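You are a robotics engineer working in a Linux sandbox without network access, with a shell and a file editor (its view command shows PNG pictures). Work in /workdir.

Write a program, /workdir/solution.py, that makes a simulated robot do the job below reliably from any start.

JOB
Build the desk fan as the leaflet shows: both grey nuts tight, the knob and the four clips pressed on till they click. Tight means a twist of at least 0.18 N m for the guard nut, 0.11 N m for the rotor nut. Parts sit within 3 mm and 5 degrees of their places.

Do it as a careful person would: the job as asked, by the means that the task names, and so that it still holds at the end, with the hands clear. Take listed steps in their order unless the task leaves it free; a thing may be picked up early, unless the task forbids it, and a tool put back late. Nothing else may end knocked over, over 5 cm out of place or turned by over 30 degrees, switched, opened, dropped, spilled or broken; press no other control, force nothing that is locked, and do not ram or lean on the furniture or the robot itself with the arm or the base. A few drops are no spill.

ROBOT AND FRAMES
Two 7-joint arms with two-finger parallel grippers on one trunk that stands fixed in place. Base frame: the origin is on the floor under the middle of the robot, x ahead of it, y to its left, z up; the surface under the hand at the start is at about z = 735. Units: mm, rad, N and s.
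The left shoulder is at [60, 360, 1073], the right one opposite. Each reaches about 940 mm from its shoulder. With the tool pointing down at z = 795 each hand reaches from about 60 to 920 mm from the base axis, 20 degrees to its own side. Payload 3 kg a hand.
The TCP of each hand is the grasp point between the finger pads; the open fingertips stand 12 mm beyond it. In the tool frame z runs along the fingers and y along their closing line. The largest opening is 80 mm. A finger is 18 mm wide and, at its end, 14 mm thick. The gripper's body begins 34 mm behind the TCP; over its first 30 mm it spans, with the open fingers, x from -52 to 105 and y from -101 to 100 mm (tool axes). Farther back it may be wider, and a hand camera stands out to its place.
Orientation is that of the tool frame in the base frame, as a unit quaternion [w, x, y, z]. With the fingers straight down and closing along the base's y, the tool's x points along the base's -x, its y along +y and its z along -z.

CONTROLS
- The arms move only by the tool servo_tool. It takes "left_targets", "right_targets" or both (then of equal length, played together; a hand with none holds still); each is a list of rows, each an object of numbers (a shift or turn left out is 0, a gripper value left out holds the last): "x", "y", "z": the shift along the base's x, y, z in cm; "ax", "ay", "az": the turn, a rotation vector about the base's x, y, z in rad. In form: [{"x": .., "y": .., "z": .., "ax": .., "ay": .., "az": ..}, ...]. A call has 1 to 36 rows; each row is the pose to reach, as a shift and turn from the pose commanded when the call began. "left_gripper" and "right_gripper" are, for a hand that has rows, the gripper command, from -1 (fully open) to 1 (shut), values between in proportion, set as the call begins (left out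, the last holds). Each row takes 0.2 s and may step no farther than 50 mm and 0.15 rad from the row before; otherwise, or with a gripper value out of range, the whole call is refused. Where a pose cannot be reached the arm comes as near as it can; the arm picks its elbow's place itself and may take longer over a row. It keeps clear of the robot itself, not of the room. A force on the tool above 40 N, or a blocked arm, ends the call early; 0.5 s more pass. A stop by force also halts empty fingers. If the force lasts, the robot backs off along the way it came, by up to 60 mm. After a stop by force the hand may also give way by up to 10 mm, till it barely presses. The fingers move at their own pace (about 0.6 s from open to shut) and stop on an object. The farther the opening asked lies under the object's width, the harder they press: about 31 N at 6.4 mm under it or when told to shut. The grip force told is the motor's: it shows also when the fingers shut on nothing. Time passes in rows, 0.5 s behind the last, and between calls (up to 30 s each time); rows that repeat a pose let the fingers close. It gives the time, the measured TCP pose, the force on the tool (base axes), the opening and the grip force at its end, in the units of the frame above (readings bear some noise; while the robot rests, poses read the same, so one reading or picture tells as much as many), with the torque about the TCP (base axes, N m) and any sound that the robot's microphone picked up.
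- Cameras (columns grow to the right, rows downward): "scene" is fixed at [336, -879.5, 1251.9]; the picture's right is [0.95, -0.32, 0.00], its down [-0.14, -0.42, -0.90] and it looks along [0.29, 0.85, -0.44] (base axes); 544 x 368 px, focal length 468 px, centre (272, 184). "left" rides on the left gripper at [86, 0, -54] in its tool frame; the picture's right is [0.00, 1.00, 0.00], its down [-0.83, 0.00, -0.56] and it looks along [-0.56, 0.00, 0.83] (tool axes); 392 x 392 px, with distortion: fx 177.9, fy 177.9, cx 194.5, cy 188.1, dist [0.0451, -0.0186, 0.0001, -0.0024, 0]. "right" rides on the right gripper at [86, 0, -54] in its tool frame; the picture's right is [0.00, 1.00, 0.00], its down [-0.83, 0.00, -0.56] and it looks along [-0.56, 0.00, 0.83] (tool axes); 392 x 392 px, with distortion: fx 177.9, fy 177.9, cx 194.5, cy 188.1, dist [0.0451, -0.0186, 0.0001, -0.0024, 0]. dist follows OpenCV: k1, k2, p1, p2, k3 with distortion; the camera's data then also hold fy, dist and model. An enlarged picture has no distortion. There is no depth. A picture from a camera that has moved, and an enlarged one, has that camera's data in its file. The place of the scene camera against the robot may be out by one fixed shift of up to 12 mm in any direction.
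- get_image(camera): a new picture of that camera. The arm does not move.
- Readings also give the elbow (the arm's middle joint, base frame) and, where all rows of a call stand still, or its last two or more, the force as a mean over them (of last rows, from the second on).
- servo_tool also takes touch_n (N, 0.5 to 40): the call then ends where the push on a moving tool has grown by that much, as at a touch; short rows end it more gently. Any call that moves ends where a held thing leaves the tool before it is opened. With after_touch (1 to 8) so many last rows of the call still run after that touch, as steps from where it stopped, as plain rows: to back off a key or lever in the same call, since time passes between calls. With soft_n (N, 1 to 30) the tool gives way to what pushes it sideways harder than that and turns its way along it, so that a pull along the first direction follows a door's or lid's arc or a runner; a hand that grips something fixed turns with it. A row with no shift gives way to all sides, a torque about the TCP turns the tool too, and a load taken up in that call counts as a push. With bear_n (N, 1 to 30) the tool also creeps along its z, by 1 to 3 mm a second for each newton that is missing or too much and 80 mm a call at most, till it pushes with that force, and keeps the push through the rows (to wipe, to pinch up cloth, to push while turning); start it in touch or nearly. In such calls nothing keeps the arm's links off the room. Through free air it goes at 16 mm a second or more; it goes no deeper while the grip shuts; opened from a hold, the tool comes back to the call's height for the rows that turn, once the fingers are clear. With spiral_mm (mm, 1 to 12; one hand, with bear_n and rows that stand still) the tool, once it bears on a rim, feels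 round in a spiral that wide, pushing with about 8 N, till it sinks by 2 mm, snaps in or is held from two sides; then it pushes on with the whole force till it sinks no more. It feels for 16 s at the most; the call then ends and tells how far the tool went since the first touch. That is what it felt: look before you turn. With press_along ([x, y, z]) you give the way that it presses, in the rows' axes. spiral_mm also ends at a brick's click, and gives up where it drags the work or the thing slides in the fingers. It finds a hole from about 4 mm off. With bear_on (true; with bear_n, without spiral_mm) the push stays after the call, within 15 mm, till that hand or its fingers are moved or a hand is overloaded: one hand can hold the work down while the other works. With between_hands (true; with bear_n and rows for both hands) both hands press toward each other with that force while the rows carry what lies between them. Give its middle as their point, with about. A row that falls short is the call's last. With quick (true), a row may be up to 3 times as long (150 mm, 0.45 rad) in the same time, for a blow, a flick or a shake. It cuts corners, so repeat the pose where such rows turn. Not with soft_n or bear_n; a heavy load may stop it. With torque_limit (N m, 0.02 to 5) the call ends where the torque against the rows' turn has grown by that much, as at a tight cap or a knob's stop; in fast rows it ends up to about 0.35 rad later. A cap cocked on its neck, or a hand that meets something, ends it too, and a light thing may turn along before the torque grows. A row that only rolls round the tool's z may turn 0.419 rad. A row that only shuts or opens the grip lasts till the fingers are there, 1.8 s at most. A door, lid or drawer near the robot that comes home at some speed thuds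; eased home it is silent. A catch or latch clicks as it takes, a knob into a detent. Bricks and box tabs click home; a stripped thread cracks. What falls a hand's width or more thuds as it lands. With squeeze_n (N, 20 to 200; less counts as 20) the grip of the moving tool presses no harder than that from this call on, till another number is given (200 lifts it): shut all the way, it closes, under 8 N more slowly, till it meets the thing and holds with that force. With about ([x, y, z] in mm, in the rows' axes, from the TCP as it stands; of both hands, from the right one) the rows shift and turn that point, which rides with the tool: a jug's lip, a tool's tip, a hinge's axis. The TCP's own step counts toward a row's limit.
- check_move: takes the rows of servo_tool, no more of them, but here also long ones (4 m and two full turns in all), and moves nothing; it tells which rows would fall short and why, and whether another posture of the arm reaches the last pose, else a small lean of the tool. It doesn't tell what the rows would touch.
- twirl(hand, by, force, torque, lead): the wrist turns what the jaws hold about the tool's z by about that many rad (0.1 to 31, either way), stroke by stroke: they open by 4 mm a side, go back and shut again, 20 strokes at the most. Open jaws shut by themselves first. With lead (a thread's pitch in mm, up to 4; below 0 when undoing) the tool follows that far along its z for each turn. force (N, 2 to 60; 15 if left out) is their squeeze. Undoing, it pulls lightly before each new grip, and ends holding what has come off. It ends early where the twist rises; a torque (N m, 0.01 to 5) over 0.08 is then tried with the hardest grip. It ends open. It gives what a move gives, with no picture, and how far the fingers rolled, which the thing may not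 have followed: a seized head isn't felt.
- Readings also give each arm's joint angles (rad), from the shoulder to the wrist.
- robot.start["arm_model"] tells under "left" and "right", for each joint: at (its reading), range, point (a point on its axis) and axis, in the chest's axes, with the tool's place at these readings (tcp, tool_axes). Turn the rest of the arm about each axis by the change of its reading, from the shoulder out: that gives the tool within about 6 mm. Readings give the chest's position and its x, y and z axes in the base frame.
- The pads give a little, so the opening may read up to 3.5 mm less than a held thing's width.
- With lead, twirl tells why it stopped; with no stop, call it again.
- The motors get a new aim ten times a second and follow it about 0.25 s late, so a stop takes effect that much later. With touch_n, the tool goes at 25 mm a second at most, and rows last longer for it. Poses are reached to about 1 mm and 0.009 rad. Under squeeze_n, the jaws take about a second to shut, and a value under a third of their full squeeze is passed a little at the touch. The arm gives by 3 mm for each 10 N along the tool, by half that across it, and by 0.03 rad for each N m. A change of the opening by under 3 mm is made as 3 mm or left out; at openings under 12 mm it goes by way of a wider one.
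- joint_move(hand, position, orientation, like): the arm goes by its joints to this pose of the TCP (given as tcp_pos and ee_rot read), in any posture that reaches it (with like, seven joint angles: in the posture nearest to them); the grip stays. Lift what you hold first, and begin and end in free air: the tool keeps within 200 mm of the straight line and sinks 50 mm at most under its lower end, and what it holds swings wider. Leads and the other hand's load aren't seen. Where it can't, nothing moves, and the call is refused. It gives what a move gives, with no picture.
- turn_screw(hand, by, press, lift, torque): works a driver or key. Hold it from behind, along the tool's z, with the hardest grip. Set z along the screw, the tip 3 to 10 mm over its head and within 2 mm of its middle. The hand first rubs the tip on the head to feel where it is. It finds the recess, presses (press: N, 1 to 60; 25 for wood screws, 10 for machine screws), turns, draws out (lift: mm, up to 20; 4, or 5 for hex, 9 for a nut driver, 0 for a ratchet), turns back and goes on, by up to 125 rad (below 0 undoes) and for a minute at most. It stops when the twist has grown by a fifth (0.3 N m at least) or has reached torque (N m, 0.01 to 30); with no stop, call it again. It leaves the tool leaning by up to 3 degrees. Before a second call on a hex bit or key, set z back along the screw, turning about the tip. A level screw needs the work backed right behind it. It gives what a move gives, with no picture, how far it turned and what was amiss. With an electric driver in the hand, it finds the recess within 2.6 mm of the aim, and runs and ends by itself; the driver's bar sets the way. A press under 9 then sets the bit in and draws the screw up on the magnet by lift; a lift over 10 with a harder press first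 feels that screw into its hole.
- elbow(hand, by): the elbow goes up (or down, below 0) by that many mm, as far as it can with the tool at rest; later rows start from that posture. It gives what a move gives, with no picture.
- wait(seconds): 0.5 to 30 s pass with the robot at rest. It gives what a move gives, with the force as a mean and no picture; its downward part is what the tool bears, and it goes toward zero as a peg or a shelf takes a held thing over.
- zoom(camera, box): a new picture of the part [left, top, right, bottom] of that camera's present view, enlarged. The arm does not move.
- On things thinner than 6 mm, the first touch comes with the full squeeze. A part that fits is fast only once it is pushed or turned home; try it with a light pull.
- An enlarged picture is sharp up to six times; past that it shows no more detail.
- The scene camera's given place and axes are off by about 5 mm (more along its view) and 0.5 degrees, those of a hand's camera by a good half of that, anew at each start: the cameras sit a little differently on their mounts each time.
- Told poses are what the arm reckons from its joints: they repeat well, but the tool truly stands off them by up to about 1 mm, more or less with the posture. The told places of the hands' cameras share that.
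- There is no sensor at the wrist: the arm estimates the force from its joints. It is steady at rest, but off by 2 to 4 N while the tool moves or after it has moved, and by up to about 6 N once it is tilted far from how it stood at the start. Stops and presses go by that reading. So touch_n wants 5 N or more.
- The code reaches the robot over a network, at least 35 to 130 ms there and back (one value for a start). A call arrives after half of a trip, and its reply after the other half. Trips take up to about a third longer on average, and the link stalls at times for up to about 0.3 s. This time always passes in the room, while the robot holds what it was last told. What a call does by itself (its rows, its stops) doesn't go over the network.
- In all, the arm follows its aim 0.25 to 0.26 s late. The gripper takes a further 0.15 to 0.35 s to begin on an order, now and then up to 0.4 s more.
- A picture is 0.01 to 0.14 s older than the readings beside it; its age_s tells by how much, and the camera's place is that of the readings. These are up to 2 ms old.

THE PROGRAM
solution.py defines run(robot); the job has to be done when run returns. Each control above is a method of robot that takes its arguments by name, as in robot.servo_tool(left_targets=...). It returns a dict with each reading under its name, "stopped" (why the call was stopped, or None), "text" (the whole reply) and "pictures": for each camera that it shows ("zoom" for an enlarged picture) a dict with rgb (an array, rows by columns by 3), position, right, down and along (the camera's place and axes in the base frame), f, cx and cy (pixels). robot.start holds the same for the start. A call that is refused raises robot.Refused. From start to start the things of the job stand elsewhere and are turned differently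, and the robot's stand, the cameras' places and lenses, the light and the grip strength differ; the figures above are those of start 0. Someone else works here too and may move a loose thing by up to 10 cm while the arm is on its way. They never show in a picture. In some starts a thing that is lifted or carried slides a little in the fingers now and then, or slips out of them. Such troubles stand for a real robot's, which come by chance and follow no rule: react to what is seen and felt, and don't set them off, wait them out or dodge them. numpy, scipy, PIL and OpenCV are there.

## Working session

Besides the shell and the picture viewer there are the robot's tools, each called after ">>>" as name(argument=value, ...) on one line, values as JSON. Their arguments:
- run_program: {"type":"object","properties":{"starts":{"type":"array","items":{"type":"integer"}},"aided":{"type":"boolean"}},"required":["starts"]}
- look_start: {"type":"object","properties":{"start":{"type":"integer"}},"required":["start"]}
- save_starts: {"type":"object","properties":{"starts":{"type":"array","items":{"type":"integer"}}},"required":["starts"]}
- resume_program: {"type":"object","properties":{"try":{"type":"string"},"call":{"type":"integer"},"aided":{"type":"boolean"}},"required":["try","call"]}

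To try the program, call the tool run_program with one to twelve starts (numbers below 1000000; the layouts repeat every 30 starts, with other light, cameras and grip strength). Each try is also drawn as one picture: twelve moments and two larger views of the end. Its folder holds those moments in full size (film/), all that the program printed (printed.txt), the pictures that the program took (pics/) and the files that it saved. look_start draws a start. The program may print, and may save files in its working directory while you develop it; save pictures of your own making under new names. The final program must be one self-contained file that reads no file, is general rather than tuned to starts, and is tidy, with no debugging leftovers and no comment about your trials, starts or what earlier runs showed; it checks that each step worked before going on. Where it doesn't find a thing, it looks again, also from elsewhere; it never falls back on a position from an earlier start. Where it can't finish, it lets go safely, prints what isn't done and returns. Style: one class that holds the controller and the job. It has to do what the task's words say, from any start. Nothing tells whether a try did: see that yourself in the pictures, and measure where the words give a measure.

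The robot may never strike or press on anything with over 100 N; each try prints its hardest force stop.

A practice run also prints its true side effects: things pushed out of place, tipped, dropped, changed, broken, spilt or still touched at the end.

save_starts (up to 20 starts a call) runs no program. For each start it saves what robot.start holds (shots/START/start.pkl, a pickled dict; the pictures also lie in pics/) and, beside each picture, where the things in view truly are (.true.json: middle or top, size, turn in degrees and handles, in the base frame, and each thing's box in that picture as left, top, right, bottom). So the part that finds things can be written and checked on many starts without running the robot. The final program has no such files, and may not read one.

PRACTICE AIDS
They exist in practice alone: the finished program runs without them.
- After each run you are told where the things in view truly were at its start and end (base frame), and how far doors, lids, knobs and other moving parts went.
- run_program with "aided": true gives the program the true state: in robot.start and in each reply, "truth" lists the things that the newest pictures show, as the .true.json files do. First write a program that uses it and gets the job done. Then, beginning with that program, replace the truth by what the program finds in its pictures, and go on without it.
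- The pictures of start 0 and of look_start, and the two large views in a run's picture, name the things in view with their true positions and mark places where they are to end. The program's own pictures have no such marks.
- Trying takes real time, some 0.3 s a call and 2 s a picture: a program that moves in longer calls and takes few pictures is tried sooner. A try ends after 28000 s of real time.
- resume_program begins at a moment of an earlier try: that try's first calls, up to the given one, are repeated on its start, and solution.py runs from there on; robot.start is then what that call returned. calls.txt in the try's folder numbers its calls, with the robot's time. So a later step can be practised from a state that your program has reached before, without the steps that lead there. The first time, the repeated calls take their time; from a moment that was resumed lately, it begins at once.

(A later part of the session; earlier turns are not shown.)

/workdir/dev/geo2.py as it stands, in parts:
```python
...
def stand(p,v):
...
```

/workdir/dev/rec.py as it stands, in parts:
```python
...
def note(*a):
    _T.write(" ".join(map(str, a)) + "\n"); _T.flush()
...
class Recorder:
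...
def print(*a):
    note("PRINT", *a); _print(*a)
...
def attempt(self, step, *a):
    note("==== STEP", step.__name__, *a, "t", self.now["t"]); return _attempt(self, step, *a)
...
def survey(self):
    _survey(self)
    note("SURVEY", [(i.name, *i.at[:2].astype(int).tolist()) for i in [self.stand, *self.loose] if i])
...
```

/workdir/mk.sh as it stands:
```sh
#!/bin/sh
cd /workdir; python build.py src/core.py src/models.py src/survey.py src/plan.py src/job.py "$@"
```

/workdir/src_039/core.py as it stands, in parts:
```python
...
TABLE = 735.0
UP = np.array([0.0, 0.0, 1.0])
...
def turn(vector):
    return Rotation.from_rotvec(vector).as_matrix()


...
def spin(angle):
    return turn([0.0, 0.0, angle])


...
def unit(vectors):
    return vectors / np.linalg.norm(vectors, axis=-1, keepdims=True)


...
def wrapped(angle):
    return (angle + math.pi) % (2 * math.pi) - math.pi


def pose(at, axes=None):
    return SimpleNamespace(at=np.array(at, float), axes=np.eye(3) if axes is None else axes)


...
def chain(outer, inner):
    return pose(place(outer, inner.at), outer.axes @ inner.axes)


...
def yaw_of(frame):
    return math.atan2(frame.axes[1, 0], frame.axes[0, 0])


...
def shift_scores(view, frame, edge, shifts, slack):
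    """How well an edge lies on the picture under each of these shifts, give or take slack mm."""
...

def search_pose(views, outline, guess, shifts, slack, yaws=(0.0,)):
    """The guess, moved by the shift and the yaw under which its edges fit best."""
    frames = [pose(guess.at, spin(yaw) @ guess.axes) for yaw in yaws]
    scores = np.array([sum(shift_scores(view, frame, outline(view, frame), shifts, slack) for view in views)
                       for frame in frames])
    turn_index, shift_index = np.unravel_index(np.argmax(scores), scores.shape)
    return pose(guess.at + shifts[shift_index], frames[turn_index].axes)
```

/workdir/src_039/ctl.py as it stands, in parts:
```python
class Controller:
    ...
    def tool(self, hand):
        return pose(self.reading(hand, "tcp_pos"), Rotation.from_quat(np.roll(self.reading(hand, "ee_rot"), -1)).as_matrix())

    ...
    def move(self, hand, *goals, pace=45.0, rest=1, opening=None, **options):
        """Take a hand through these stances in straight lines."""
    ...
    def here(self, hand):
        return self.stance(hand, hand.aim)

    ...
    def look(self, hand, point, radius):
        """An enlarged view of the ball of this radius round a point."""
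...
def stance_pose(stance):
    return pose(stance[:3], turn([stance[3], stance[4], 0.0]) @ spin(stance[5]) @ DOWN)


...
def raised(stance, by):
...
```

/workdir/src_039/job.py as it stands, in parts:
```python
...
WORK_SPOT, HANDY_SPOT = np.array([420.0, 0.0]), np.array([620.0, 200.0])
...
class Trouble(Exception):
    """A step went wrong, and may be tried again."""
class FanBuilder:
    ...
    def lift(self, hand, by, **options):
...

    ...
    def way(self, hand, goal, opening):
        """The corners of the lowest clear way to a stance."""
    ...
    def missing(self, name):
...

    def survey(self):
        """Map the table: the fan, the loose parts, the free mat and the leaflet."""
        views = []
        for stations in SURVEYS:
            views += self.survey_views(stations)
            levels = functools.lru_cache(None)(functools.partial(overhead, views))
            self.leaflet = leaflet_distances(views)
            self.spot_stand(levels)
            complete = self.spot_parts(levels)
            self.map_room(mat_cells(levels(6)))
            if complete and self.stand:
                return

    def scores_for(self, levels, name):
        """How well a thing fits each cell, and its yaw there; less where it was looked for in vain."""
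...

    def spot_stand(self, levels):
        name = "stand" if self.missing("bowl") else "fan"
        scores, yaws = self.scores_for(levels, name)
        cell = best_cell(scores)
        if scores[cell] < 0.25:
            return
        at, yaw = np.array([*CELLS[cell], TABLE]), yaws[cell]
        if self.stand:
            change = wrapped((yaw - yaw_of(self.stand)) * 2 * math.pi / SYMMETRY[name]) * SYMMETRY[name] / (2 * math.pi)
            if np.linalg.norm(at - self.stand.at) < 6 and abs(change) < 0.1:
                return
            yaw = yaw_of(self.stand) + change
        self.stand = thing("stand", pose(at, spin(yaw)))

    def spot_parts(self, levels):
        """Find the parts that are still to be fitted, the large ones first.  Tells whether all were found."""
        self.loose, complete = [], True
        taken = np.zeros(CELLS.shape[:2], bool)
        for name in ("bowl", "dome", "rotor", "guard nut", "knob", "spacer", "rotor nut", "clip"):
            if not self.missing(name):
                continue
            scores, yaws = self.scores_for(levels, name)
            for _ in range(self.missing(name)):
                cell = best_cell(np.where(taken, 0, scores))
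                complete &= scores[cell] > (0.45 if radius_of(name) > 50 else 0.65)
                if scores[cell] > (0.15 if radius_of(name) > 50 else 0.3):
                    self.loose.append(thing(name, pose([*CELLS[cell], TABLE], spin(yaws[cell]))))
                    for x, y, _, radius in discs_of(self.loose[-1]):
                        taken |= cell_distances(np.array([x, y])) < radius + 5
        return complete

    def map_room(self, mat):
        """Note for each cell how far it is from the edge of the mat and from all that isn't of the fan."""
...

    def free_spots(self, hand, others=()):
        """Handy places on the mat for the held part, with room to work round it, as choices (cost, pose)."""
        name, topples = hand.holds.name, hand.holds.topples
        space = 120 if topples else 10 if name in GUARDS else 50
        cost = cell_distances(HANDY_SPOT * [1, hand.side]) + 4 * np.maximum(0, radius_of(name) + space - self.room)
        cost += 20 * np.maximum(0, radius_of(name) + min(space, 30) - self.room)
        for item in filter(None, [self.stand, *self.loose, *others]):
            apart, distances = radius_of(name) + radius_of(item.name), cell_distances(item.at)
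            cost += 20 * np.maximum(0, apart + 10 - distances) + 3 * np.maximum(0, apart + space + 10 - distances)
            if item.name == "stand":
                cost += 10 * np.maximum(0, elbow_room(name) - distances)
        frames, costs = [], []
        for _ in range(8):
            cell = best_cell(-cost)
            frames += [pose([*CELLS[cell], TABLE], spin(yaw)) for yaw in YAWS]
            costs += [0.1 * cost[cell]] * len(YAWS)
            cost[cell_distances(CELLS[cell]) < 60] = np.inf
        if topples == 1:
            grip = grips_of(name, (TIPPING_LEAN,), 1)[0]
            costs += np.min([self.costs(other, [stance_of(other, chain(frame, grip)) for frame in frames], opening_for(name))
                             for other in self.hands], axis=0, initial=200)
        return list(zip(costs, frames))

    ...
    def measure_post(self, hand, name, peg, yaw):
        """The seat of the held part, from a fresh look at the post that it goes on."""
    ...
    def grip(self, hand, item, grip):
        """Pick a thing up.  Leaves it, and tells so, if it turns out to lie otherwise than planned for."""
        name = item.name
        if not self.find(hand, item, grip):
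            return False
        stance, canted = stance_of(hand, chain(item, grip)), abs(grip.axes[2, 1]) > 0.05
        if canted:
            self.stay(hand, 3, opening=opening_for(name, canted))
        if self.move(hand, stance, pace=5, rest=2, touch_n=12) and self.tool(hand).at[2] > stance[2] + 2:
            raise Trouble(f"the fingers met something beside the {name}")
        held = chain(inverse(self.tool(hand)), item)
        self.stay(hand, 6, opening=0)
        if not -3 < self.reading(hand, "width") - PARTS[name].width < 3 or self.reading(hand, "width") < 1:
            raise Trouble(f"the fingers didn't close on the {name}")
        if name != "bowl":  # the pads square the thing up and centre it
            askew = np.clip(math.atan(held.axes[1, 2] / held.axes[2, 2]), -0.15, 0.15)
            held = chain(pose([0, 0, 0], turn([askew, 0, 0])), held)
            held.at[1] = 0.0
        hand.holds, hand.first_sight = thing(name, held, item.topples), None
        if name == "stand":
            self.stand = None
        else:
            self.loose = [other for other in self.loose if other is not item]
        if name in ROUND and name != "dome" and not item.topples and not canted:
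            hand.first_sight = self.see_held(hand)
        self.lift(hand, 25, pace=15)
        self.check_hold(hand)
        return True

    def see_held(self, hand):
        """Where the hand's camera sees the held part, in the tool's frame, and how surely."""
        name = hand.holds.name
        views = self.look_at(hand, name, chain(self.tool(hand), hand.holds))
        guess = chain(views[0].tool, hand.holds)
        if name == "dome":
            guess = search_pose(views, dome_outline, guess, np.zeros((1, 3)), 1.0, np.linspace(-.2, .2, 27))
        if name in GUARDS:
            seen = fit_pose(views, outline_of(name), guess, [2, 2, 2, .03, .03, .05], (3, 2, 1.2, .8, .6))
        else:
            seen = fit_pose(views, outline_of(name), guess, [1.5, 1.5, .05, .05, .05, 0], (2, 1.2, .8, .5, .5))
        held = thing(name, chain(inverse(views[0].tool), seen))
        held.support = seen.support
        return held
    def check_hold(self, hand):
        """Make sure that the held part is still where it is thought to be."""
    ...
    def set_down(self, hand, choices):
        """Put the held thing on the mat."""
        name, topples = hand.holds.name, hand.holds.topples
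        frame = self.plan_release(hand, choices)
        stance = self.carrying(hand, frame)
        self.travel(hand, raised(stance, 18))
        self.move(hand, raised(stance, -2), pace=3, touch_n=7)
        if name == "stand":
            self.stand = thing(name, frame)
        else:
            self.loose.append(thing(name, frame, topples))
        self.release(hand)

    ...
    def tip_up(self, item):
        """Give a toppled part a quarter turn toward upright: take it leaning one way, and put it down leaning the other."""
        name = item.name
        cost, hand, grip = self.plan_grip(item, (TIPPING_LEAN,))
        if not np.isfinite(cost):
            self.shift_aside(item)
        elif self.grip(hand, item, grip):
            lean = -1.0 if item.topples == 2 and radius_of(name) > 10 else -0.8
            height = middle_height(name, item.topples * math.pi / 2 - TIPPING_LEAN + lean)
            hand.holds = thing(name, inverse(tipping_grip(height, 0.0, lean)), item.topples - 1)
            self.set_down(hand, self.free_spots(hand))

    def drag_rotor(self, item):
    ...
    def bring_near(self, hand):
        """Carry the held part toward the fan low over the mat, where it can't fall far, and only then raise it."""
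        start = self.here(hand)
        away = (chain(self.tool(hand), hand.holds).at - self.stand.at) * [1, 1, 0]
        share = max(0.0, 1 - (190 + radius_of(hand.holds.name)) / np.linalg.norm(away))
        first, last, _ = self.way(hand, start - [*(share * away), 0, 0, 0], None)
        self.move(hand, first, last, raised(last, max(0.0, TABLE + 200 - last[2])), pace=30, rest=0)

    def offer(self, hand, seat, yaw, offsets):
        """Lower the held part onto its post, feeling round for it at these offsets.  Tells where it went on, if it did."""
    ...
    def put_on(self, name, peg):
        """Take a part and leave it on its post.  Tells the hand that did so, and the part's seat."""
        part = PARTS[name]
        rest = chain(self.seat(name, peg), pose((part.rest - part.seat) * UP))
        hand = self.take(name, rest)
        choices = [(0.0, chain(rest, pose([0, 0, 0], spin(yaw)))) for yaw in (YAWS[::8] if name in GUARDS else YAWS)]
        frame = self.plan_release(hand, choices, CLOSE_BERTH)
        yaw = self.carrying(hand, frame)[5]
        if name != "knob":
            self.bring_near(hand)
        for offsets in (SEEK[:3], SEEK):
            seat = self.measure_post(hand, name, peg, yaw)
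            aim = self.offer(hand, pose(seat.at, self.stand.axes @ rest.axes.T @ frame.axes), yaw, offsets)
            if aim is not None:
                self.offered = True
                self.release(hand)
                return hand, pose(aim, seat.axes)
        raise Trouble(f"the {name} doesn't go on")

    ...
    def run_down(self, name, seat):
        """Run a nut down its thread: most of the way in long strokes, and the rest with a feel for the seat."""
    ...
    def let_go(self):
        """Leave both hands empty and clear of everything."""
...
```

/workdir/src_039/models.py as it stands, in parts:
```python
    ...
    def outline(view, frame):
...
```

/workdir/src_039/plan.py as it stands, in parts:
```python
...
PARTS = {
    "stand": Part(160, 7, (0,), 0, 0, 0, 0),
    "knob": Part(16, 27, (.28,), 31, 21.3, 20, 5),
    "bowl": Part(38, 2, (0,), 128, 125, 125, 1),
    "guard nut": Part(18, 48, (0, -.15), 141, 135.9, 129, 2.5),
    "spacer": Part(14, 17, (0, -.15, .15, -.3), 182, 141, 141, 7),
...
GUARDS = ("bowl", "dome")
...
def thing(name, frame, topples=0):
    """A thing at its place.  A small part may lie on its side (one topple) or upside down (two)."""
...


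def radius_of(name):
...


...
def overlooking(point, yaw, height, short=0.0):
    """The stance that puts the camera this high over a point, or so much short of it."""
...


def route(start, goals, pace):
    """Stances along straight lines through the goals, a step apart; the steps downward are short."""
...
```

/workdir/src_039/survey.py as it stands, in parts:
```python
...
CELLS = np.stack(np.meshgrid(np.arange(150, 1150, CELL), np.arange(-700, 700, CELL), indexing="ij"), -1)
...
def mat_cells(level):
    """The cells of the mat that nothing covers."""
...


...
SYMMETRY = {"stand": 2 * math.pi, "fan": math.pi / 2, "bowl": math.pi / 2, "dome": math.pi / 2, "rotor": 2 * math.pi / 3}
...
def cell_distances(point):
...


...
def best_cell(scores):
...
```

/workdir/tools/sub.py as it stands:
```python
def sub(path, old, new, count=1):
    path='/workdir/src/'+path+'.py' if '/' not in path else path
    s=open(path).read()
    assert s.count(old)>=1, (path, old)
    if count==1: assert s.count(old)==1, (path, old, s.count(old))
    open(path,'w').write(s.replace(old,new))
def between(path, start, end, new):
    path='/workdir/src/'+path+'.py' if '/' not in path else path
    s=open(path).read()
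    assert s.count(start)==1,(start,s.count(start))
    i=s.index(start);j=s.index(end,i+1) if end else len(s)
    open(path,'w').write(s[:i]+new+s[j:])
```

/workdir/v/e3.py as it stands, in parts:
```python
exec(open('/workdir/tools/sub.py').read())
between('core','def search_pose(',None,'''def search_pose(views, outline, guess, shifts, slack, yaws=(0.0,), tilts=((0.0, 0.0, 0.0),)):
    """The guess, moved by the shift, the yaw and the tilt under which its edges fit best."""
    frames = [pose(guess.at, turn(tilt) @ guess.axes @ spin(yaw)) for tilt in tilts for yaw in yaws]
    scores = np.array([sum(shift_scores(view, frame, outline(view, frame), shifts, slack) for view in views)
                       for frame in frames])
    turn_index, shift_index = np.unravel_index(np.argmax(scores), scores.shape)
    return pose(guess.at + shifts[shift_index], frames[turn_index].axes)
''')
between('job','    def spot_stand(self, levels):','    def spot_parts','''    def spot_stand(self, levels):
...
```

```bash
cd /workdir && cat > v/e4.py <<'E'
exec(open('/workdir/tools/sub.py').read())
between('core','def search_pose(',None,'''def search_pose(views, outline, guess, shifts, slack, yaws=(0.0,), tilts=((0.0, 0.0, 0.0),)):
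    """The guess, moved by the shift, the yaw and the tilt under which its edges fit best."""
    frames = [pose(guess.at, turn(tilt) @ guess.axes @ spin(yaw)) for tilt in tilts for yaw in yaws]
    scores = np.array([sum(shift_scores(view, frame, outline(view, frame), shifts, slack) for view in views)
                       for frame in frames])
    turn_index, shift_index = np.unravel_index(np.argmax(scores), scores.shape)
    return pose(guess.at + shifts[shift_index], frames[turn_index].axes)
''')
between('job','    def spot_stand(self, levels):','    def spot_parts','''    def spot_stand(self, levels):
        """Find the stand, or see whether it has moved.  Tells whether it was plain to see."""
        name, least, plain = ("stand", 0.55 if self.fitted else 0.25, 0.5) if self.missing("bowl") else ("fan", 0.12, 0.3)
        scores, yaws = self.scores_for(levels, name)
        if self.fitted:
            scores[cell_distances(self.stand.at) > 150] = 0
        cell = best_cell(scores)
        at, yaw, moved = np.array([*CELLS[cell], TABLE]), yaws[cell], scores[cell] > least
        if moved and self.stand:
            folds = 2 * math.pi / SYMMETRY[name]
            change = wrapped((yaw - yaw_of(self.stand)) * folds) / folds
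            moved, yaw = np.linalg.norm(at - self.stand.at) > 6 or abs(change) > 0.1, yaw_of(self.stand) + change
        if moved:
            self.stand = thing("stand", pose(at, spin(yaw)))
        return scores[cell] > plain

''')
sub('job','''            self.spot_stand(levels)
            complete = self.spot_parts(levels)
            self.map_room(mat_cells(levels(6)))
            if complete and self.stand:
                return
''','''            found = self.spot_stand(levels), self.spot_parts(levels)
            self.map_room(mat_cells(levels(6)))
            if all(found):
                return
''')
# A
sub('job','''        self.lift(hand, 25, pace=15)
        self.check_hold(hand)
        return True
''','''        self.lift(hand, 25, pace=15)
        self.check_hold(hand)
        if not self.missing("bowl"):
            self.draw_out(hand)
        return True

    def from_shaft(self, hand):
        """The level way from the fan's shaft to the held part."""
        return (chain(self.tool(hand), hand.holds).at - self.stand.at) * [1, 1, 0]

    def draw_out(self, hand):
        """Draw the held part out from under the fan's bowl, if it reaches under it."""
        away = self.from_shaft(hand)
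        overlap = radius_of(hand.holds.name) + radius_of("bowl") + 15 - np.linalg.norm(away)
        if overlap > 0:
            self.move(hand, self.here(hand) + [*(overlap * unit(away)), 0, 0, 0], pace=15)
''')
sub('job','''        start = self.here(hand)
        away = (chain(self.tool(hand), hand.holds).at - self.stand.at) * [1, 1, 0]
''','''        start, away = self.here(hand), self.from_shaft(hand)
''')
# B
sub('job','''max(0.0, TABLE + 200 - last[2])), pace=30, rest=0)
''','''max(0.0, TABLE + 200 - last[2])), pace=30, rest=0)
        self.check_hold(hand)
''')
sub('job','''            seat = self.measure_post(hand, name, peg, yaw)
''','''            seat = self.measure_post(hand, name, peg, yaw)
            if name == "bowl":
                self.check_hold(hand)
''')
# C
sub('job','''    def free_spots(self, hand, others=()):
        """Handy places on the mat for the held part, with room to work round it, as choices (cost, pose)."""
''','''    def free_spots(self, hand, others=(), nearby=False):
        """Handy or nearby places on the mat for the held part, with room to work round it, as choices (cost, pose)."""
''')
sub('job','''        cost = cell_distances(HANDY_SPOT * [1, hand.side]) + 4 * np.maximum(0, radius_of(name) + space - self.room)
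''','''        wanted = chain(self.tool(hand), hand.holds).at if nearby else HANDY_SPOT * [1, hand.side]
        cost = cell_distances(wanted) + 4 * np.maximum(0, radius_of(name) + space - self.room)
''')
sub('job','''                self.set_down(hand, self.free_spots(hand))
            elif''','''                self.set_down(hand, self.free_spots(hand, nearby=hand.holds.name in GUARDS))
            elif''')
# D
sub('job','self.travel(hand, raised(stance, 18))','self.travel(hand, raised(stance, 32))')
E
python v/e4.py && cat > dev/drop.py <<'E'

# practice experiment: open the fingers on the way over the fan
DROPS = globals().get("DROPS") or {}
_rng = np.random.default_rng(int(np.sum(np.abs(np.asarray(0.0)))) + int(time.time() * 1000) % 100000 + os.getpid())
_travel = FanBuilder.travel
_drop = SimpleNamespace(phase=None, names=[], done=[])
def travel(self, hand, goal, opening=None, rest=1):
    caller = sys._getframe(1).f_code.co_name
    if hand.holds and hand.holds.name in _drop.names and caller in ("measure_fan", "measure_post", "offer"):
        name = hand.holds.name
        if _drop.phase is None:
            _drop.phase = "offer" if name == "dome" or _rng.random() < 0.6 else "measure"
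        if (caller == "offer") == (_drop.phase == "offer"):
            _drop.names.remove(name); _drop.phase = None; _drop.done.append(name)
            steps = route(self.here(hand), self.way(hand, goal, opening), 40.0)
            steps = [s for k, s in enumerate(steps) if k == 0 or np.abs(s - steps[k - 1]).max() > 1e-6]
            reach = 150 if name in GUARDS else 100
            near = [k for k, s in enumerate(steps) if np.linalg.norm((chain(stance_pose(s), hand.holds).at - self.stand.at)[:2]) < reach] or [len(steps) - 1]
            k = max(0, int(_rng.choice(near)) - 1)
            self.move(hand, *steps[:k + 1], rest=0)
            note("DROP", name, caller, "row", k, "of", len(steps), "at", chain(self.tool(hand), hand.holds).at - self.stand.at)
            with contextlib.suppress(Trouble):
                self.move(hand, *steps[k:], opening=PARTS[name].width + 6, rest=4)
            hand.holds = None
            raise Trouble(f"the {name} slipped out of the fingers (made)")
    return _travel(self, hand, goal, opening, rest)
FanBuilder.travel = travel
def pick(plans):
    import re
    m = re.search(r"start(\d+)", os.getcwd()); note("CWD", os.getcwd(), sys.argv)
    return plans[int(m.group(1)) % len(plans) if m else int(abs(_rng.integers(1000))) % len(plans)]
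E
cat > dev/t3.py <<'E'

# experiment: outcomes of drops, with pictures
def shots(self):
    self.let_go()
    for hand in self.hands[:1]:
        for dy, short in ((0, 45), (-80, 70), (80, 70), (0, 150), (0, -40)):
            self.travel(hand, overlooking(self.stand.at + [0, dy, 0], 0.0, 385, short), opening=80, rest=2)
            note("SHOT", dy, short, Recorder.n + 1)
            self.look(hand, self.stand.at + 120 * UP, 190)
            self.look(hand, self.stand.at + 140 * UP, 100)
def build(self):
    plan = pick([["bowl"], ["guard nut", "spacer", "rotor nut", "rotor"], ["rotor nut", "dome"]]); note("PLAN", plan)
    self.attempt(self.prepare); self.attempt(self.site_stand)
    for name in ("knob", "bowl", "guard nut", "spacer", "rotor"):
        if name == plan[0]: break
        if name in ("guard nut",): self.run_down = lambda name, seat: FanBuilder.run_down(self, name, seat)
        if not self.attempt(self.fit, name): return
    for name in plan:
        _drop.names = [name]
        try: self.put_on(name, 0)
        except Trouble as t: print(t)
        try: shots(self)
        except Trouble as t: print(t)
        self.loose = [i for i in self.loose if i.name != name]
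    self.survey()
FanBuilder.build = build
TRIES = 3
E
./mk.sh dev/rec.py dev/drop.py dev/t3.py
```

```text
built
```

>>> run_program(starts=[111,112,113,114,115,116,117,118,119,120,121,122], aided=true)

```text
start 111: the program ran to its end; ended at 224 s after 162 calls; force stops 0; side effects: none; picture: runs/040_start111/film.png
truly, at the start (base frame, mm): fan stand middle [616.0, -62.0, 826.0], turned -99.0 degrees; bowl guard middle [391.0, 80.0, 760.0], turned -22.0 degrees; shaft spacer middle [762.0, -57.0, 739.0], turned -141.0 degrees; fan rotor middle [780.0, 171.0, 746.0], turned -144.0 degrees; domed guard middle [497.0, -339.0, 758.0], turned 103.0 degrees; speed knob middle [772.0, 21.0, 743.0], turned 128.0 degrees; guard nut middle [757.0, -125.0, 741.0], turned 41.0 degrees; rotor nut middle [722.0, -306.0, 743.0], turned -44.0 degrees; guard clip middle [775.0, -255.0, 744.0], turned -40.0 degrees; guard clip middle [534.0, -198.0, 744.0], turned 97.0 degrees; guard clip middle [725.0, -223.0, 744.0], turned -160.0 degrees; guard clip middle [661.0, -307.0, 744.0], turned -136.0 degrees; folded teal t-shirt middle [508.0, 470.0, 766.0], turned -89.0 degrees; folded grey t-shirt middle [500.0, 462.0, 745.0], turned -91.0 degrees; suitcase wheel middle [550.0, -499.0, 741.0], turned -90.0 degrees; brush tray middle [307.0, 465.0, 744.0], turned -90.0 degrees
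truly, at the end (base frame, mm): fan stand middle [368.0, -124.0, 826.0], turned 45.0 degrees; bowl guard middle [303.0, -269.0, 760.0], turned 37.0 degrees; shaft spacer middle [762.0, -57.0, 739.0], turned -141.0 degrees; fan rotor middle [780.0, 171.0, 746.0], turned -144.0 degrees; domed guard middle [497.0, -339.0, 758.0], turned 103.0 degrees; speed knob middle [405.0, -161.0, 763.0], turned -122.0 degrees; guard nut middle [757.0, -125.0, 741.0], turned 41.0 degrees; rotor nut middle [722.0, -306.0, 743.0], turned -44.0 degrees; guard clip middle [775.0, -255.0, 744.0], turned -40.0 degrees; guard clip middle [534.0, -198.0, 744.0], turned 97.0 degrees; guard clip middle [725.0, -223.0, 744.0], turned -160.0 degrees; guard clip middle [661.0, -307.0, 744.0], turned -136.0 degrees; folded teal t-shirt middle [508.0, 470.0, 766.0], turned -89.0 degrees; desk fan leaflet middle [934.0, -165.0, 868.0], turned -90.0 degrees; brush tray middle [307.0, 465.0, 744.0], turned -90.0 degrees; folded grey t-shirt middle [500.0, 462.0, 745.0], turned -91.0 degrees
the bowl slipped out of the fingers (made)

start 112: the program ran to its end; ended at 442 s after 323 calls; force stops 0; side effects: fan spinner is still touched; picture: runs/040_start112/film.png
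truly, at the start (base frame, mm): fan stand middle [529.0, 6.0, 826.0], turned -95.0 degrees; bowl guard middle [547.0, 230.0, 760.0], turned 99.0 degrees; shaft spacer middle [702.0, 115.0, 739.0], turned -72.0 degrees; fan rotor middle [812.0, 241.0, 746.0], turned -171.0 degrees; domed guard middle [516.0, -219.0, 758.0], turned 140.0 degrees; speed knob middle [680.0, 68.0, 743.0], turned 5.0 degrees; guard nut middle [767.0, -126.0, 741.0], turned -93.0 degrees; rotor nut middle [772.0, -235.0, 743.0], turned 160.0 degrees; guard clip middle [674.0, -41.0, 744.0], turned -128.0 degrees; guard clip middle [776.0, -28.0, 744.0], turned -29.0 degrees; guard clip middle [680.0, -322.0, 744.0], turned 24.0 degrees; guard clip middle [786.0, -318.0, 744.0], turned 132.0 degrees; suitcase wheel middle [636.0, -399.0, 741.0], turned -90.0 degrees; suitcase wheel middle [550.0, -399.0, 741.0], turned -90.0 degrees; castor leg middle [744.0, -409.0, 741.0], turned -94.0 degrees; desk fan leaflet middle [924.0, -66.0, 868.0], turned -90.0 degrees
truly, at the end (base frame, mm): fan stand middle [437.0, -18.0, 826.0], turned 45.0 degrees; bowl guard middle [419.0, -1.0, 885.0], turned 134.0 degrees; shaft spacer middle [408.0, -26.0, 868.0], turned -71.0 degrees; fan rotor middle [742.0, 188.0, 746.0], turned -166.0 degrees; domed guard middle [516.0, -219.0, 758.0], turned 140.0 degrees; speed knob middle [474.0, -56.0, 763.0], turned -37.0 degrees; guard nut middle [509.0, -3.0, 882.0], turned -91.0 degrees; rotor nut middle [780.0, -304.0, 1054.0], turned 161.0 degrees; guard clip middle [674.0, -41.0, 744.0], turned -128.0 degrees; guard clip middle [776.0, -28.0, 744.0], turned -29.0 degrees; guard clip middle [680.0, -322.0, 744.0], turned 24.0 degrees; guard clip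 middle [786.0, -318.0, 744.0], turned 132.0 degrees; folded teal t-shirt middle [508.0, 570.0, 766.0], turned -89.0 degrees; folded grey t-shirt middle [500.0, 562.0, 745.0], turned -91.0 degrees; castor leg middle [744.0, -409.0, 741.0], turned -94.0 degrees; suitcase wheel middle [636.0, -399.0, 741.0], turned -90.0 degrees
Setback at 91 s: the knob isn't where it was.
the guard nut slipped out of the fingers (made)
the spacer slipped out of the fingers (made)
the rotor nut slipped out of the fingers (made)
the rotor slipped out of the fingers

start 113: the program ran to its end; ended at 578 s after 366 calls; force stops 0; side effects: none; picture: runs/040_start113/film.png
truly, at the start (base frame, mm): fan stand middle [622.0, -15.0, 826.0], turned -82.0 degrees; bowl guard middle [488.0, 196.0, 760.0], turned 14.0 degrees; shaft spacer middle [755.0, 150.0, 739.0], turned -77.0 degrees; fan rotor middle [743.0, 265.0, 746.0], turned -107.0 degrees; domed guard middle [518.0, -223.0, 758.0], turned 95.0 degrees; speed knob middle [625.0, 97.0, 743.0], turned -80.0 degrees; guard nut middle [766.0, 34.0, 741.0], turned -88.0 degrees; rotor nut middle [657.0, -187.0, 743.0], turned 74.0 degrees; guard clip middle [765.0, -88.0, 744.0], turned 109.0 degrees; guard clip middle [685.0, -243.0, 744.0], turned 105.0 degrees; guard clip middle [481.0, -39.0, 744.0], turned -58.0 degrees; guard clip middle [741.0, -18.0, 744.0], turned 96.0 degrees; folded teal t-shirt middle [508.0, 570.0, 766.0], turned -89.0 degrees; suitcase wheel middle [550.0, -399.0, 741.0], turned -90.0 degrees; suitcase wheel middle [636.0, -399.0, 741.0], turned -90.0 degrees; folded grey t-shirt middle [500.0, 562.0, 745.0], turned -91.0 degrees
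truly, at the end (base frame, mm): fan stand middle [364.0, 48.0, 826.0], turned 40.0 degrees; bowl guard middle [348.0, 66.0, 885.0], turned 40.0 degrees; shaft spacer middle [347.0, 67.0, 880.0], turned -74.0 degrees; fan rotor middle [345.0, 65.0, 896.0], turned -101.0 degrees; domed guard middle [436.0, -78.0, 760.0], turned -102.0 degrees; speed knob middle [397.0, 7.0, 763.0], turned -141.0 degrees; guard nut middle [348.0, 67.0, 870.0], turned -125.0 degrees; rotor nut middle [428.0, 160.0, 743.0], turned -143.0 degrees; guard clip middle [765.0, -88.0, 744.0], turned 109.0 degrees; guard clip middle [685.0, -243.0, 744.0], turned 105.0 degrees; guard clip middle [741.0, -18.0, 744.0], turned 96.0 degrees; folded teal t-shirt middle [508.0, 570.0, 766.0], turned -89.0 degrees; folded grey t-shirt middle [500.0, 562.0, 745.0], turned -91.0 degrees; castor leg middle [744.0, -409.0, 741.0], turned -94.0 degrees; suitcase wheel middle [636.0, -399.0, 741.0], turned -90.0 degrees; castor leg middle [745.0, -488.0, 741.0], turned -87.0 degrees
the rotor nut slipped out of the fingers (made)
the dome slipped out of the fingers (made)

start 114: the program ran to its end; ended at 180 s after 136 calls; force stops 0; side effects: none; picture: runs/040_start114/film.png
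truly, at the start (base frame, mm): fan stand middle [667.0, 5.0, 826.0], turned -84.0 degrees; bowl guard middle [574.0, 212.0, 760.0], turned -97.0 degrees; shaft spacer middle [803.0, -88.0, 739.0], turned 32.0 degrees; fan rotor middle [782.0, 284.0, 746.0], turned -159.0 degrees; domed guard middle [573.0, -202.0, 758.0], turned -93.0 degrees; speed knob middle [750.0, 125.0, 743.0], turned -74.0 degrees; guard nut middle [746.0, -127.0, 741.0], turned -90.0 degrees; rotor nut middle [798.0, 65.0, 743.0], turned 100.0 degrees; guard clip middle [540.0, 0.0, 744.0], turned -40.0 degrees; guard clip middle [664.0, -327.0, 744.0], turned -141.0 degrees; guard clip middle [850.0, 75.0, 744.0], turned 50.0 degrees; guard clip middle [789.0, -189.0, 744.0], turned -119.0 degrees; suitcase wheel middle [600.0, -399.0, 741.0], turned -90.0 degrees; suitcase wheel middle [686.0, -399.0, 741.0], turned -90.0 degrees; suitcase wheel middle [600.0, -485.0, 741.0], turned -90.0 degrees; suitcase wheel middle [686.0, -485.0, 741.0], turned -90.0 degrees
truly, at the end (base frame, mm): fan stand middle [411.0, -68.0, 826.0], turned 135.0 degrees; bowl guard middle [355.0, -207.0, 766.0], turned -130.0 degrees; shaft spacer middle [803.0, -88.0, 739.0], turned 32.0 degrees; fan rotor middle [782.0, 284.0, 746.0], turned -159.0 degrees; domed guard middle [573.0, -202.0, 758.0], turned -93.0 degrees; speed knob middle [448.0, -30.0, 763.0], turned 128.0 degrees; guard nut middle [746.0, -127.0, 741.0], turned -90.0 degrees; rotor nut middle [798.0, 65.0, 743.0], turned 100.0 degrees; guard clip middle [540.0, 0.0, 744.0], turned -40.0 degrees; guard clip middle [664.0, -327.0, 744.0], turned -141.0 degrees; guard clip middle [850.0, 75.0, 744.0], turned 50.0 degrees; guard clip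 middle [789.0, -189.0, 744.0], turned -119.0 degrees; brush tray middle [357.0, 565.0, 744.0], turned -90.0 degrees; folded teal t-shirt middle [558.0, 570.0, 766.0], turned -89.0 degrees; folded grey t-shirt middle [550.0, 562.0, 745.0], turned -91.0 degrees; desk fan leaflet middle [984.0, -65.0, 868.0], turned -90.0 degrees
the bowl slipped out of the fingers (made)

start 115: the program ran to its end; ended at 739 s after 477 calls; force stops 0; side effects: none; picture: runs/040_start115/film.png
truly, at the start (base frame, mm): fan stand middle [714.0, -23.0, 826.0], turned -89.0 degrees; bowl guard middle [689.0, 222.0, 760.0], turned 67.0 degrees; shaft spacer middle [655.0, -263.0, 739.0], turned -64.0 degrees; fan rotor middle [939.0, 249.0, 746.0], turned 78.0 degrees; domed guard middle [481.0, -205.0, 758.0], turned -158.0 degrees; speed knob middle [519.0, -23.0, 743.0], turned 64.0 degrees; guard nut middle [800.0, -132.0, 741.0], turned -104.0 degrees; rotor nut middle [786.0, -214.0, 743.0], turned -171.0 degrees; guard clip middle [727.0, -276.0, 744.0], turned 6.0 degrees; guard clip middle [741.0, -217.0, 744.0], turned -38.0 degrees; guard clip middle [797.0, 62.0, 744.0], turned 85.0 degrees; guard clip middle [731.0, 76.0, 744.0], turned -19.0 degrees; suitcase wheel middle [600.0, -399.0, 741.0], turned -90.0 degrees; suitcase wheel middle [686.0, -399.0, 741.0], turned -90.0 degrees; suitcase wheel middle [600.0, -485.0, 741.0], turned -90.0 degrees; folded teal t-shirt middle [558.0, 570.0, 766.0], turned -89.0 degrees
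truly, at the end (base frame, mm): fan stand middle [411.0, 57.0, 826.0], turned 45.0 degrees; bowl guard middle [393.0, 75.0, 885.0], turned 134.0 degrees; shaft spacer middle [518.0, 22.0, 739.0], turned -151.0 degrees; fan rotor middle [881.0, 203.0, 746.0], turned 78.0 degrees; domed guard middle [481.0, -205.0, 758.0], turned -158.0 degrees; speed knob middle [448.0, 19.0, 763.0], turned 64.0 degrees; guard nut middle [715.0, -34.0, 741.0], turned -111.0 degrees; rotor nut middle [368.0, 89.0, 769.0], turned -135.0 degrees; guard clip middle [727.0, -276.0, 744.0], turned 6.0 degrees; guard clip middle [741.0, -217.0, 744.0], turned -38.0 degrees; guard clip middle [797.0, 62.0, 744.0], turned 85.0 degrees; guard clip middle [731.0, 76.0, 744.0], turned -19.0 degrees; brush tray middle [357.0, 565.0, 744.0], turned -90.0 degrees; folded teal t-shirt middle [558.0, 570.0, 766.0], turned -89.0 degrees; castor leg middle [794.0, -409.0, 741.0], turned -94.0 degrees; suitcase wheel middle [686.0, -399.0, 741.0], turned -90.0 degrees
the guard nut slipped out of the fingers (made)
the spacer slipped out of the fingers (made)
the rotor nut slipped out of the fingers (made)
the rotor isn't where it was

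start 116: the program ran to its end; ended at 704 s after 462 calls; force stops 0; side effects: none; picture: runs/040_start116/film.png
truly, at the start (base frame, mm): fan stand middle [621.0, 7.0, 826.0], turned -56.0 degrees; bowl guard middle [483.0, 256.0, 760.0], turned -156.0 degrees; shaft spacer middle [777.0, 64.0, 739.0], turned -144.0 degrees; fan rotor middle [701.0, 212.0, 746.0], turned -103.0 degrees; domed guard middle [589.0, -241.0, 758.0], turned 176.0 degrees; speed knob middle [769.0, -146.0, 743.0], turned -158.0 degrees; guard nut middle [766.0, 4.0, 741.0], turned -91.0 degrees; rotor nut middle [767.0, -351.0, 743.0], turned 62.0 degrees; guard clip middle [796.0, -66.0, 744.0], turned -79.0 degrees; guard clip middle [741.0, -271.0, 744.0], turned -10.0 degrees; guard clip middle [791.0, -250.0, 744.0], turned -112.0 degrees; guard clip middle [788.0, -304.0, 744.0], turned -163.0 degrees; suitcase wheel middle [550.0, -399.0, 741.0], turned -90.0 degrees; suitcase wheel middle [636.0, -399.0, 741.0], turned -90.0 degrees; suitcase wheel middle [550.0, -485.0, 741.0], turned -90.0 degrees; suitcase wheel middle [636.0, -485.0, 741.0], turned -90.0 degrees
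truly, at the end (base frame, mm): fan stand middle [436.0, -17.0, 826.0], turned 42.0 degrees; bowl guard middle [420.0, 1.0, 885.0], turned -138.0 degrees; shaft spacer middle [419.0, 1.0, 880.0], turned -137.0 degrees; fan rotor middle [416.0, 0.0, 896.0], turned -100.0 degrees; domed guard middle [529.0, -273.0, 759.0], turned -156.0 degrees; speed knob middle [472.0, -56.0, 763.0], turned -4.0 degrees; guard nut middle [420.0, 2.0, 870.0], turned -105.0 degrees; rotor nut middle [419.0, 40.0, 873.0], turned 59.0 degrees; guard clip middle [796.0, -66.0, 744.0], turned -79.0 degrees; guard clip middle [741.0, -271.0, 744.0], turned -10.0 degrees; guard clip middle [791.0, -250.0, 744.0], turned -112.0 degrees; guard clip middle [788.0, -304.0, 744.0], turned -163.0 degrees; folded teal t-shirt middle [508.0, 570.0, 766.0], turned -89.0 degrees; brush tray middle [307.0, 565.0, 744.0], turned -90.0 degrees; folded grey t-shirt middle [500.0, 562.0, 745.0], turned -91.0 degrees; castor leg middle [744.0, -409.0, 741.0], turned -94.0 degrees
Setback at 50 s: the stand isn't where it was.
Setback at 429 s: the spacer isn't where it was.
the rotor nut slipped out of the fingers (made)
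the dome slipped out of the fingers (made)

start 117: the program ran to its end; ended at 207 s after 159 calls; force stops 0; side effects: none; picture: runs/040_start117/film.png
truly, at the start (base frame, mm): fan stand middle [604.0, -5.0, 826.0], turned -85.0 degrees; bowl guard middle [567.0, 225.0, 760.0], turned -87.0 degrees; shaft spacer middle [715.0, 95.0, 739.0], turned 83.0 degrees; fan rotor middle [863.0, 284.0, 746.0], turned 174.0 degrees; domed guard middle [536.0, -222.0, 758.0], turned -79.0 degrees; speed knob middle [752.0, 22.0, 743.0], turned -160.0 degrees; guard nut middle [713.0, -165.0, 741.0], turned 60.0 degrees; rotor nut middle [739.0, -43.0, 743.0], turned -81.0 degrees; guard clip middle [553.0, 91.0, 744.0], turned 170.0 degrees; guard clip middle [684.0, -273.0, 744.0], turned 170.0 degrees; guard clip middle [786.0, -353.0, 744.0], turned 40.0 degrees; guard clip middle [760.0, -241.0, 744.0], turned -21.0 degrees; suitcase wheel middle [636.0, -399.0, 741.0], turned -90.0 degrees; suitcase wheel middle [550.0, -399.0, 741.0], turned -90.0 degrees; castor leg middle [744.0, -409.0, 741.0], turned -94.0 degrees; suitcase wheel middle [636.0, -485.0, 741.0], turned -90.0 degrees
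truly, at the end (base frame, mm): fan stand middle [381.0, -22.0, 826.0], turned 135.0 degrees; bowl guard middle [486.0, 99.0, 762.0], turned -78.0 degrees; shaft spacer middle [743.0, 98.0, 739.0], turned 52.0 degrees; fan rotor middle [863.0, 284.0, 746.0], turned 174.0 degrees; domed guard middle [536.0, -222.0, 758.0], turned -79.0 degrees; speed knob middle [419.0, 15.0, 763.0], turned 90.0 degrees; guard nut middle [713.0, -165.0, 741.0], turned 60.0 degrees; rotor nut middle [739.0, -43.0, 743.0], turned -81.0 degrees; guard clip middle [729.0, 87.0, 744.0], turned -145.0 degrees; guard clip middle [684.0, -273.0, 744.0], turned 170.0 degrees; guard clip middle [786.0, -353.0, 744.0], turned 40.0 degrees; guard clip middle [760.0, -241.0, 744.0], turned -21.0 degrees; folded teal t-shirt middle [508.0, 570.0, 766.0], turned -89.0 degrees; brush tray middle [307.0, 565.0, 744.0], turned -90.0 degrees; folded grey t-shirt middle [500.0, 562.0, 745.0], turned -91.0 degrees; castor leg middle [744.0, -409.0, 741.0], turned -94.0 degrees
the bowl slipped out of the fingers (made)

start 118: the program ran to its end; ended at 455 s after 364 calls; force stops 0; side effects: fan spacer on the floor; picture: runs/040_start118/film.png
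truly, at the start (base frame, mm): fan stand middle [630.0, -55.0, 826.0], turned -90.0 degrees; bowl guard middle [457.0, 141.0, 760.0], turned -89.0 degrees; shaft spacer middle [744.0, -120.0, 739.0], turned -157.0 degrees; fan rotor middle [819.0, 201.0, 746.0], turned -173.0 degrees; domed guard middle [467.0, -263.0, 758.0], turned -29.0 degrees; speed knob middle [715.0, -220.0, 743.0], turned 166.0 degrees; guard nut middle [713.0, -326.0, 741.0], turned 123.0 degrees; rotor nut middle [771.0, -57.0, 743.0], turned 14.0 degrees; guard clip middle [742.0, -394.0, 744.0], turned -101.0 degrees; guard clip middle [634.0, -151.0, 744.0], turned 72.0 degrees; guard clip middle [716.0, 54.0, 744.0], turned -31.0 degrees; guard clip middle [726.0, -265.0, 744.0], turned 128.0 degrees; suitcase wheel middle [550.0, -449.0, 741.0], turned -90.0 degrees; suitcase wheel middle [636.0, -449.0, 741.0], turned -90.0 degrees; suitcase wheel middle [550.0, -535.0, 741.0], turned -90.0 degrees; suitcase wheel middle [636.0, -535.0, 741.0], turned -90.0 degrees
truly, at the end (base frame, mm): 
the guard nut slipped out of the fingers (made)
the spacer slipped out of the fingers (made)
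the rotor nut slipped out of the fingers (made)
the rotor slipped out of the fingers (made)

start 119: the program ran to its end; ended at 600 s after 397 calls; force stops 0; side effects: none; picture: runs/040_start119/film.png
truly, at the start (base frame, mm): fan stand middle [598.0, 12.0, 826.0], turned -91.0 degrees; bowl guard middle [559.0, 221.0, 760.0], turned 69.0 degrees; shaft spacer middle [769.0, -246.0, 739.0], turned 178.0 degrees; fan rotor middle [778.0, 226.0, 746.0], turned -70.0 degrees; domed guard middle [570.0, -198.0, 758.0], turned -29.0 degrees; speed knob middle [716.0, 54.0, 743.0], turned 44.0 degrees; guard nut middle [745.0, -106.0, 741.0], turned 176.0 degrees; rotor nut middle [791.0, 25.0, 743.0], turned 24.0 degrees; guard clip middle [853.0, -321.0, 744.0], turned 123.0 degrees; guard clip middle [706.0, -18.0, 744.0], turned 97.0 degrees; guard clip middle [806.0, -324.0, 744.0], turned -95.0 degrees; guard clip middle [793.0, -183.0, 744.0], turned 167.0 degrees
truly, at the end (base frame, mm): fan stand middle [418.0, -24.0, 826.0], turned -7.0 degrees; bowl guard middle [421.0, 2.0, 885.0], turned 83.0 degrees; shaft spacer middle [421.0, 1.0, 880.0], turned -166.0 degrees; fan rotor middle [418.0, -2.0, 896.0], turned -89.0 degrees; domed guard middle [607.0, -207.0, 759.0], turned 97.0 degrees; speed knob middle [411.0, -76.0, 763.0], turned 94.0 degrees; guard nut middle [421.0, 1.0, 870.0], turned 152.0 degrees; rotor nut middle [720.0, -133.0, 743.0], turned -2.0 degrees; guard clip middle [853.0, -321.0, 744.0], turned 123.0 degrees; guard clip middle [706.0, -18.0, 744.0], turned 97.0 degrees; guard clip middle [806.0, -324.0, 744.0], turned -95.0 degrees; guard clip middle [793.0, -183.0, 744.0], turned 167.0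 degrees; folded teal t-shirt middle [508.0, 570.0, 766.0], turned -89.0 degrees; brush tray middle [307.0, 565.0, 744.0], turned -90.0 degrees; folded grey t-shirt middle [500.0, 562.0, 745.0], turned -91.0 degrees; castor leg middle [744.0, -409.0, 741.0], turned -94.0 degrees
Setback at 392 s: the rotor slipped out of the fingers.
the rotor nut slipped out of the fingers (made)
the dome slipped out of the fingers (made)

start 120: the program ran to its end; ended at 182 s after 138 calls; force stops 0; side effects: none; picture: runs/040_start120/film.png
truly, at the start (base frame, mm): fan stand middle [539.0, -105.0, 826.0], turned -73.0 degrees; bowl guard middle [483.0, 82.0, 760.0], turned 89.0 degrees; shaft spacer middle [699.0, -83.0, 739.0], turned -29.0 degrees; fan rotor middle [729.0, 125.0, 746.0], turned -78.0 degrees; domed guard middle [505.0, -319.0, 758.0], turned 63.0 degrees; speed knob middle [764.0, -32.0, 743.0], turned 39.0 degrees; guard nut middle [688.0, -374.0, 741.0], turned 177.0 degrees; rotor nut middle [752.0, -335.0, 743.0], turned 126.0 degrees; guard clip middle [784.0, -221.0, 744.0], turned -161.0 degrees; guard clip middle [760.0, -106.0, 744.0], turned -167.0 degrees; guard clip middle [659.0, -147.0, 744.0], turned 16.0 degrees; guard clip middle [721.0, -448.0, 744.0], turned -110.0 degrees; suitcase wheel middle [550.0, -499.0, 741.0], turned -90.0 degrees
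truly, at the end (base frame, mm): fan stand middle [387.0, -85.0, 826.0], turned 45.0 degrees; bowl guard middle [518.0, -12.0, 760.0], turned -57.0 degrees; shaft spacer middle [699.0, -83.0, 739.0], turned -29.0 degrees; fan rotor middle [729.0, 125.0, 746.0], turned -78.0 degrees; domed guard middle [505.0, -319.0, 758.0], turned 63.0 degrees; speed knob middle [424.0, -123.0, 763.0], turned 162.0 degrees; guard nut middle [688.0, -374.0, 741.0], turned 177.0 degrees; rotor nut middle [752.0, -335.0, 743.0], turned 126.0 degrees; guard clip middle [784.0, -221.0, 744.0], turned -161.0 degrees; guard clip middle [760.0, -106.0, 744.0], turned -167.0 degrees; guard clip middle [659.0, -147.0, 744.0], turned 16.0 degrees; guard clip middle [721.0, -448.0, 744.0], turned -110.0 degrees; desk fan leaflet middle [934.0, -165.0, 868.0], turned -90.0 degrees; folded teal t-shirt middle [508.0, 470.0, 766.0], turned -89.0 degrees; brush tray middle [307.0, 465.0, 744.0], turned -90.0 degrees; folded grey t-shirt middle [500.0, 462.0, 745.0], turned -91.0 degrees
the bowl slipped out of the fingers (made)

start 121: the program ran to its end; ended at 402 s after 300 calls; force stops 0; side effects: fan spinner is still touched; picture: runs/040_start121/film.png
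truly, at the start (base frame, mm): fan stand middle [605.0, -2.0, 826.0], turned -178.0 degrees; bowl guard middle [576.0, 218.0, 760.0], turned 34.0 degrees; shaft spacer middle [727.0, 157.0, 739.0], turned 163.0 degrees; fan rotor middle [828.0, 241.0, 746.0], turned 177.0 degrees; domed guard middle [569.0, -242.0, 758.0], turned -105.0 degrees; speed knob middle [746.0, -9.0, 743.0], turned 75.0 degrees; guard nut middle [736.0, -78.0, 741.0], turned 91.0 degrees; rotor nut middle [704.0, -226.0, 743.0], turned -5.0 degrees; guard clip middle [488.0, 0.0, 744.0], turned -179.0 degrees; guard clip middle [797.0, -73.0, 744.0], turned -111.0 degrees; guard clip middle [700.0, -291.0, 744.0], turned 63.0 degrees; guard clip middle [789.0, -323.0, 744.0], turned 110.0 degrees; folded teal t-shirt middle [508.0, 570.0, 766.0], turned -89.0 degrees; suitcase wheel middle [550.0, -399.0, 741.0], turned -90.0 degrees; folded grey t-shirt middle [500.0, 562.0, 745.0], turned -91.0 degrees; suitcase wheel middle [636.0, -399.0, 741.0], turned -90.0 degrees
truly, at the end (base frame, mm): fan stand middle [364.0, -72.0, 826.0], turned 135.0 degrees; bowl guard middle [346.0, -90.0, 885.0], turned 45.0 degrees; shaft spacer middle [329.0, -130.0, 869.0], turned 168.0 degrees; fan rotor middle [751.0, 262.0, 746.0], turned 178.0 degrees; domed guard middle [569.0, -242.0, 758.0], turned -105.0 degrees; speed knob middle [402.0, -35.0, 763.0], turned -83.0 degrees; guard nut middle [319.0, -63.0, 871.0], turned 90.0 degrees; guard clip middle [488.0, 0.0, 744.0], turned -179.0 degrees; guard clip middle [797.0, -73.0, 744.0], turned -111.0 degrees; guard clip middle [700.0, -291.0, 744.0], turned 63.0 degrees; guard clip middle [789.0, -323.0, 744.0], turned 110.0 degrees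; folded teal t-shirt middle [508.0, 570.0, 766.0], turned -89.0 degrees; brush tray middle [307.0, 565.0, 744.0], turned -90.0 degrees; folded grey t-shirt middle [500.0, 562.0, 745.0], turned -91.0 degrees; castor leg middle [744.0, -409.0, 741.0], turned -94.0 degrees; suitcase wheel middle [636.0, -399.0, 741.0], turned -90.0 degrees
the guard nut slipped out of the fingers (made)
the spacer slipped out of the fingers (made)
the rotor nut slipped out of the fingers (made)
the rotor isn't where it was

start 122: the program ran to its end; ended at 549 s after 372 calls; force stops 0; side effects: none; picture: runs/040_start122/film.png
truly, at the start (base frame, mm): fan stand middle [625.0, -45.0, 826.0], turned -93.0 degrees; bowl guard middle [477.0, 155.0, 760.0], turned -3.0 degrees; shaft spacer middle [749.0, 28.0, 739.0], turned -102.0 degrees; fan rotor middle [812.0, 209.0, 746.0], turned -101.0 degrees; domed guard middle [527.0, -255.0, 758.0], turned -18.0 degrees; speed knob middle [776.0, -264.0, 743.0], turned -94.0 degrees; guard nut middle [754.0, -166.0, 741.0], turned -70.0 degrees; rotor nut middle [653.0, 70.0, 743.0], turned 73.0 degrees; guard clip middle [730.0, -240.0, 744.0], turned -142.0 degrees; guard clip middle [742.0, -21.0, 744.0], turned 98.0 degrees; guard clip middle [725.0, -318.0, 744.0], turned 74.0 degrees; guard clip middle [881.0, -374.0, 744.0], turned -52.0 degrees; suitcase wheel middle [636.0, -449.0, 741.0], turned -90.0 degrees; suitcase wheel middle [550.0, -449.0, 741.0], turned -90.0 degrees; castor leg middle [744.0, -459.0, 741.0], turned -94.0 degrees; suitcase wheel middle [636.0, -535.0, 741.0], turned -90.0 degrees
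truly, at the end (base frame, mm): fan stand middle [428.0, -41.0, 826.0], turned 41.0 degrees; bowl guard middle [412.0, -22.0, 885.0], turned 41.0 degrees; shaft spacer middle [412.0, -22.0, 880.0], turned -83.0 degrees; fan rotor middle [409.0, -24.0, 896.0], turned -94.0 degrees; domed guard middle [379.0, -265.0, 759.0], turned -83.0 degrees; speed knob middle [463.0, -81.0, 763.0], turned 36.0 degrees; guard nut middle [412.0, -22.0, 870.0], turned -64.0 degrees; rotor nut middle [373.0, -52.0, 873.0], turned -84.0 degrees; guard clip middle [730.0, -240.0, 744.0], turned -142.0 degrees; guard clip middle [742.0, -21.0, 744.0], turned 98.0 degrees; guard clip middle [725.0, -318.0, 744.0], turned 74.0 degrees; guard clip middle [881.0, -374.0, 744.0], turned -52.0 degrees; folded teal t-shirt middle [508.0, 520.0, 766.0], turned -89.0 degrees; brush tray middle [307.0, 515.0, 744.0], turned -90.0 degrees; folded grey t-shirt middle [500.0, 512.0, 745.0], turned -91.0 degrees; castor leg middle [744.0, -459.0, 741.0], turned -94.0 degrees
the rotor nut slipped out of the fingers (made)
the dome slipped out of the fingers (made)
```

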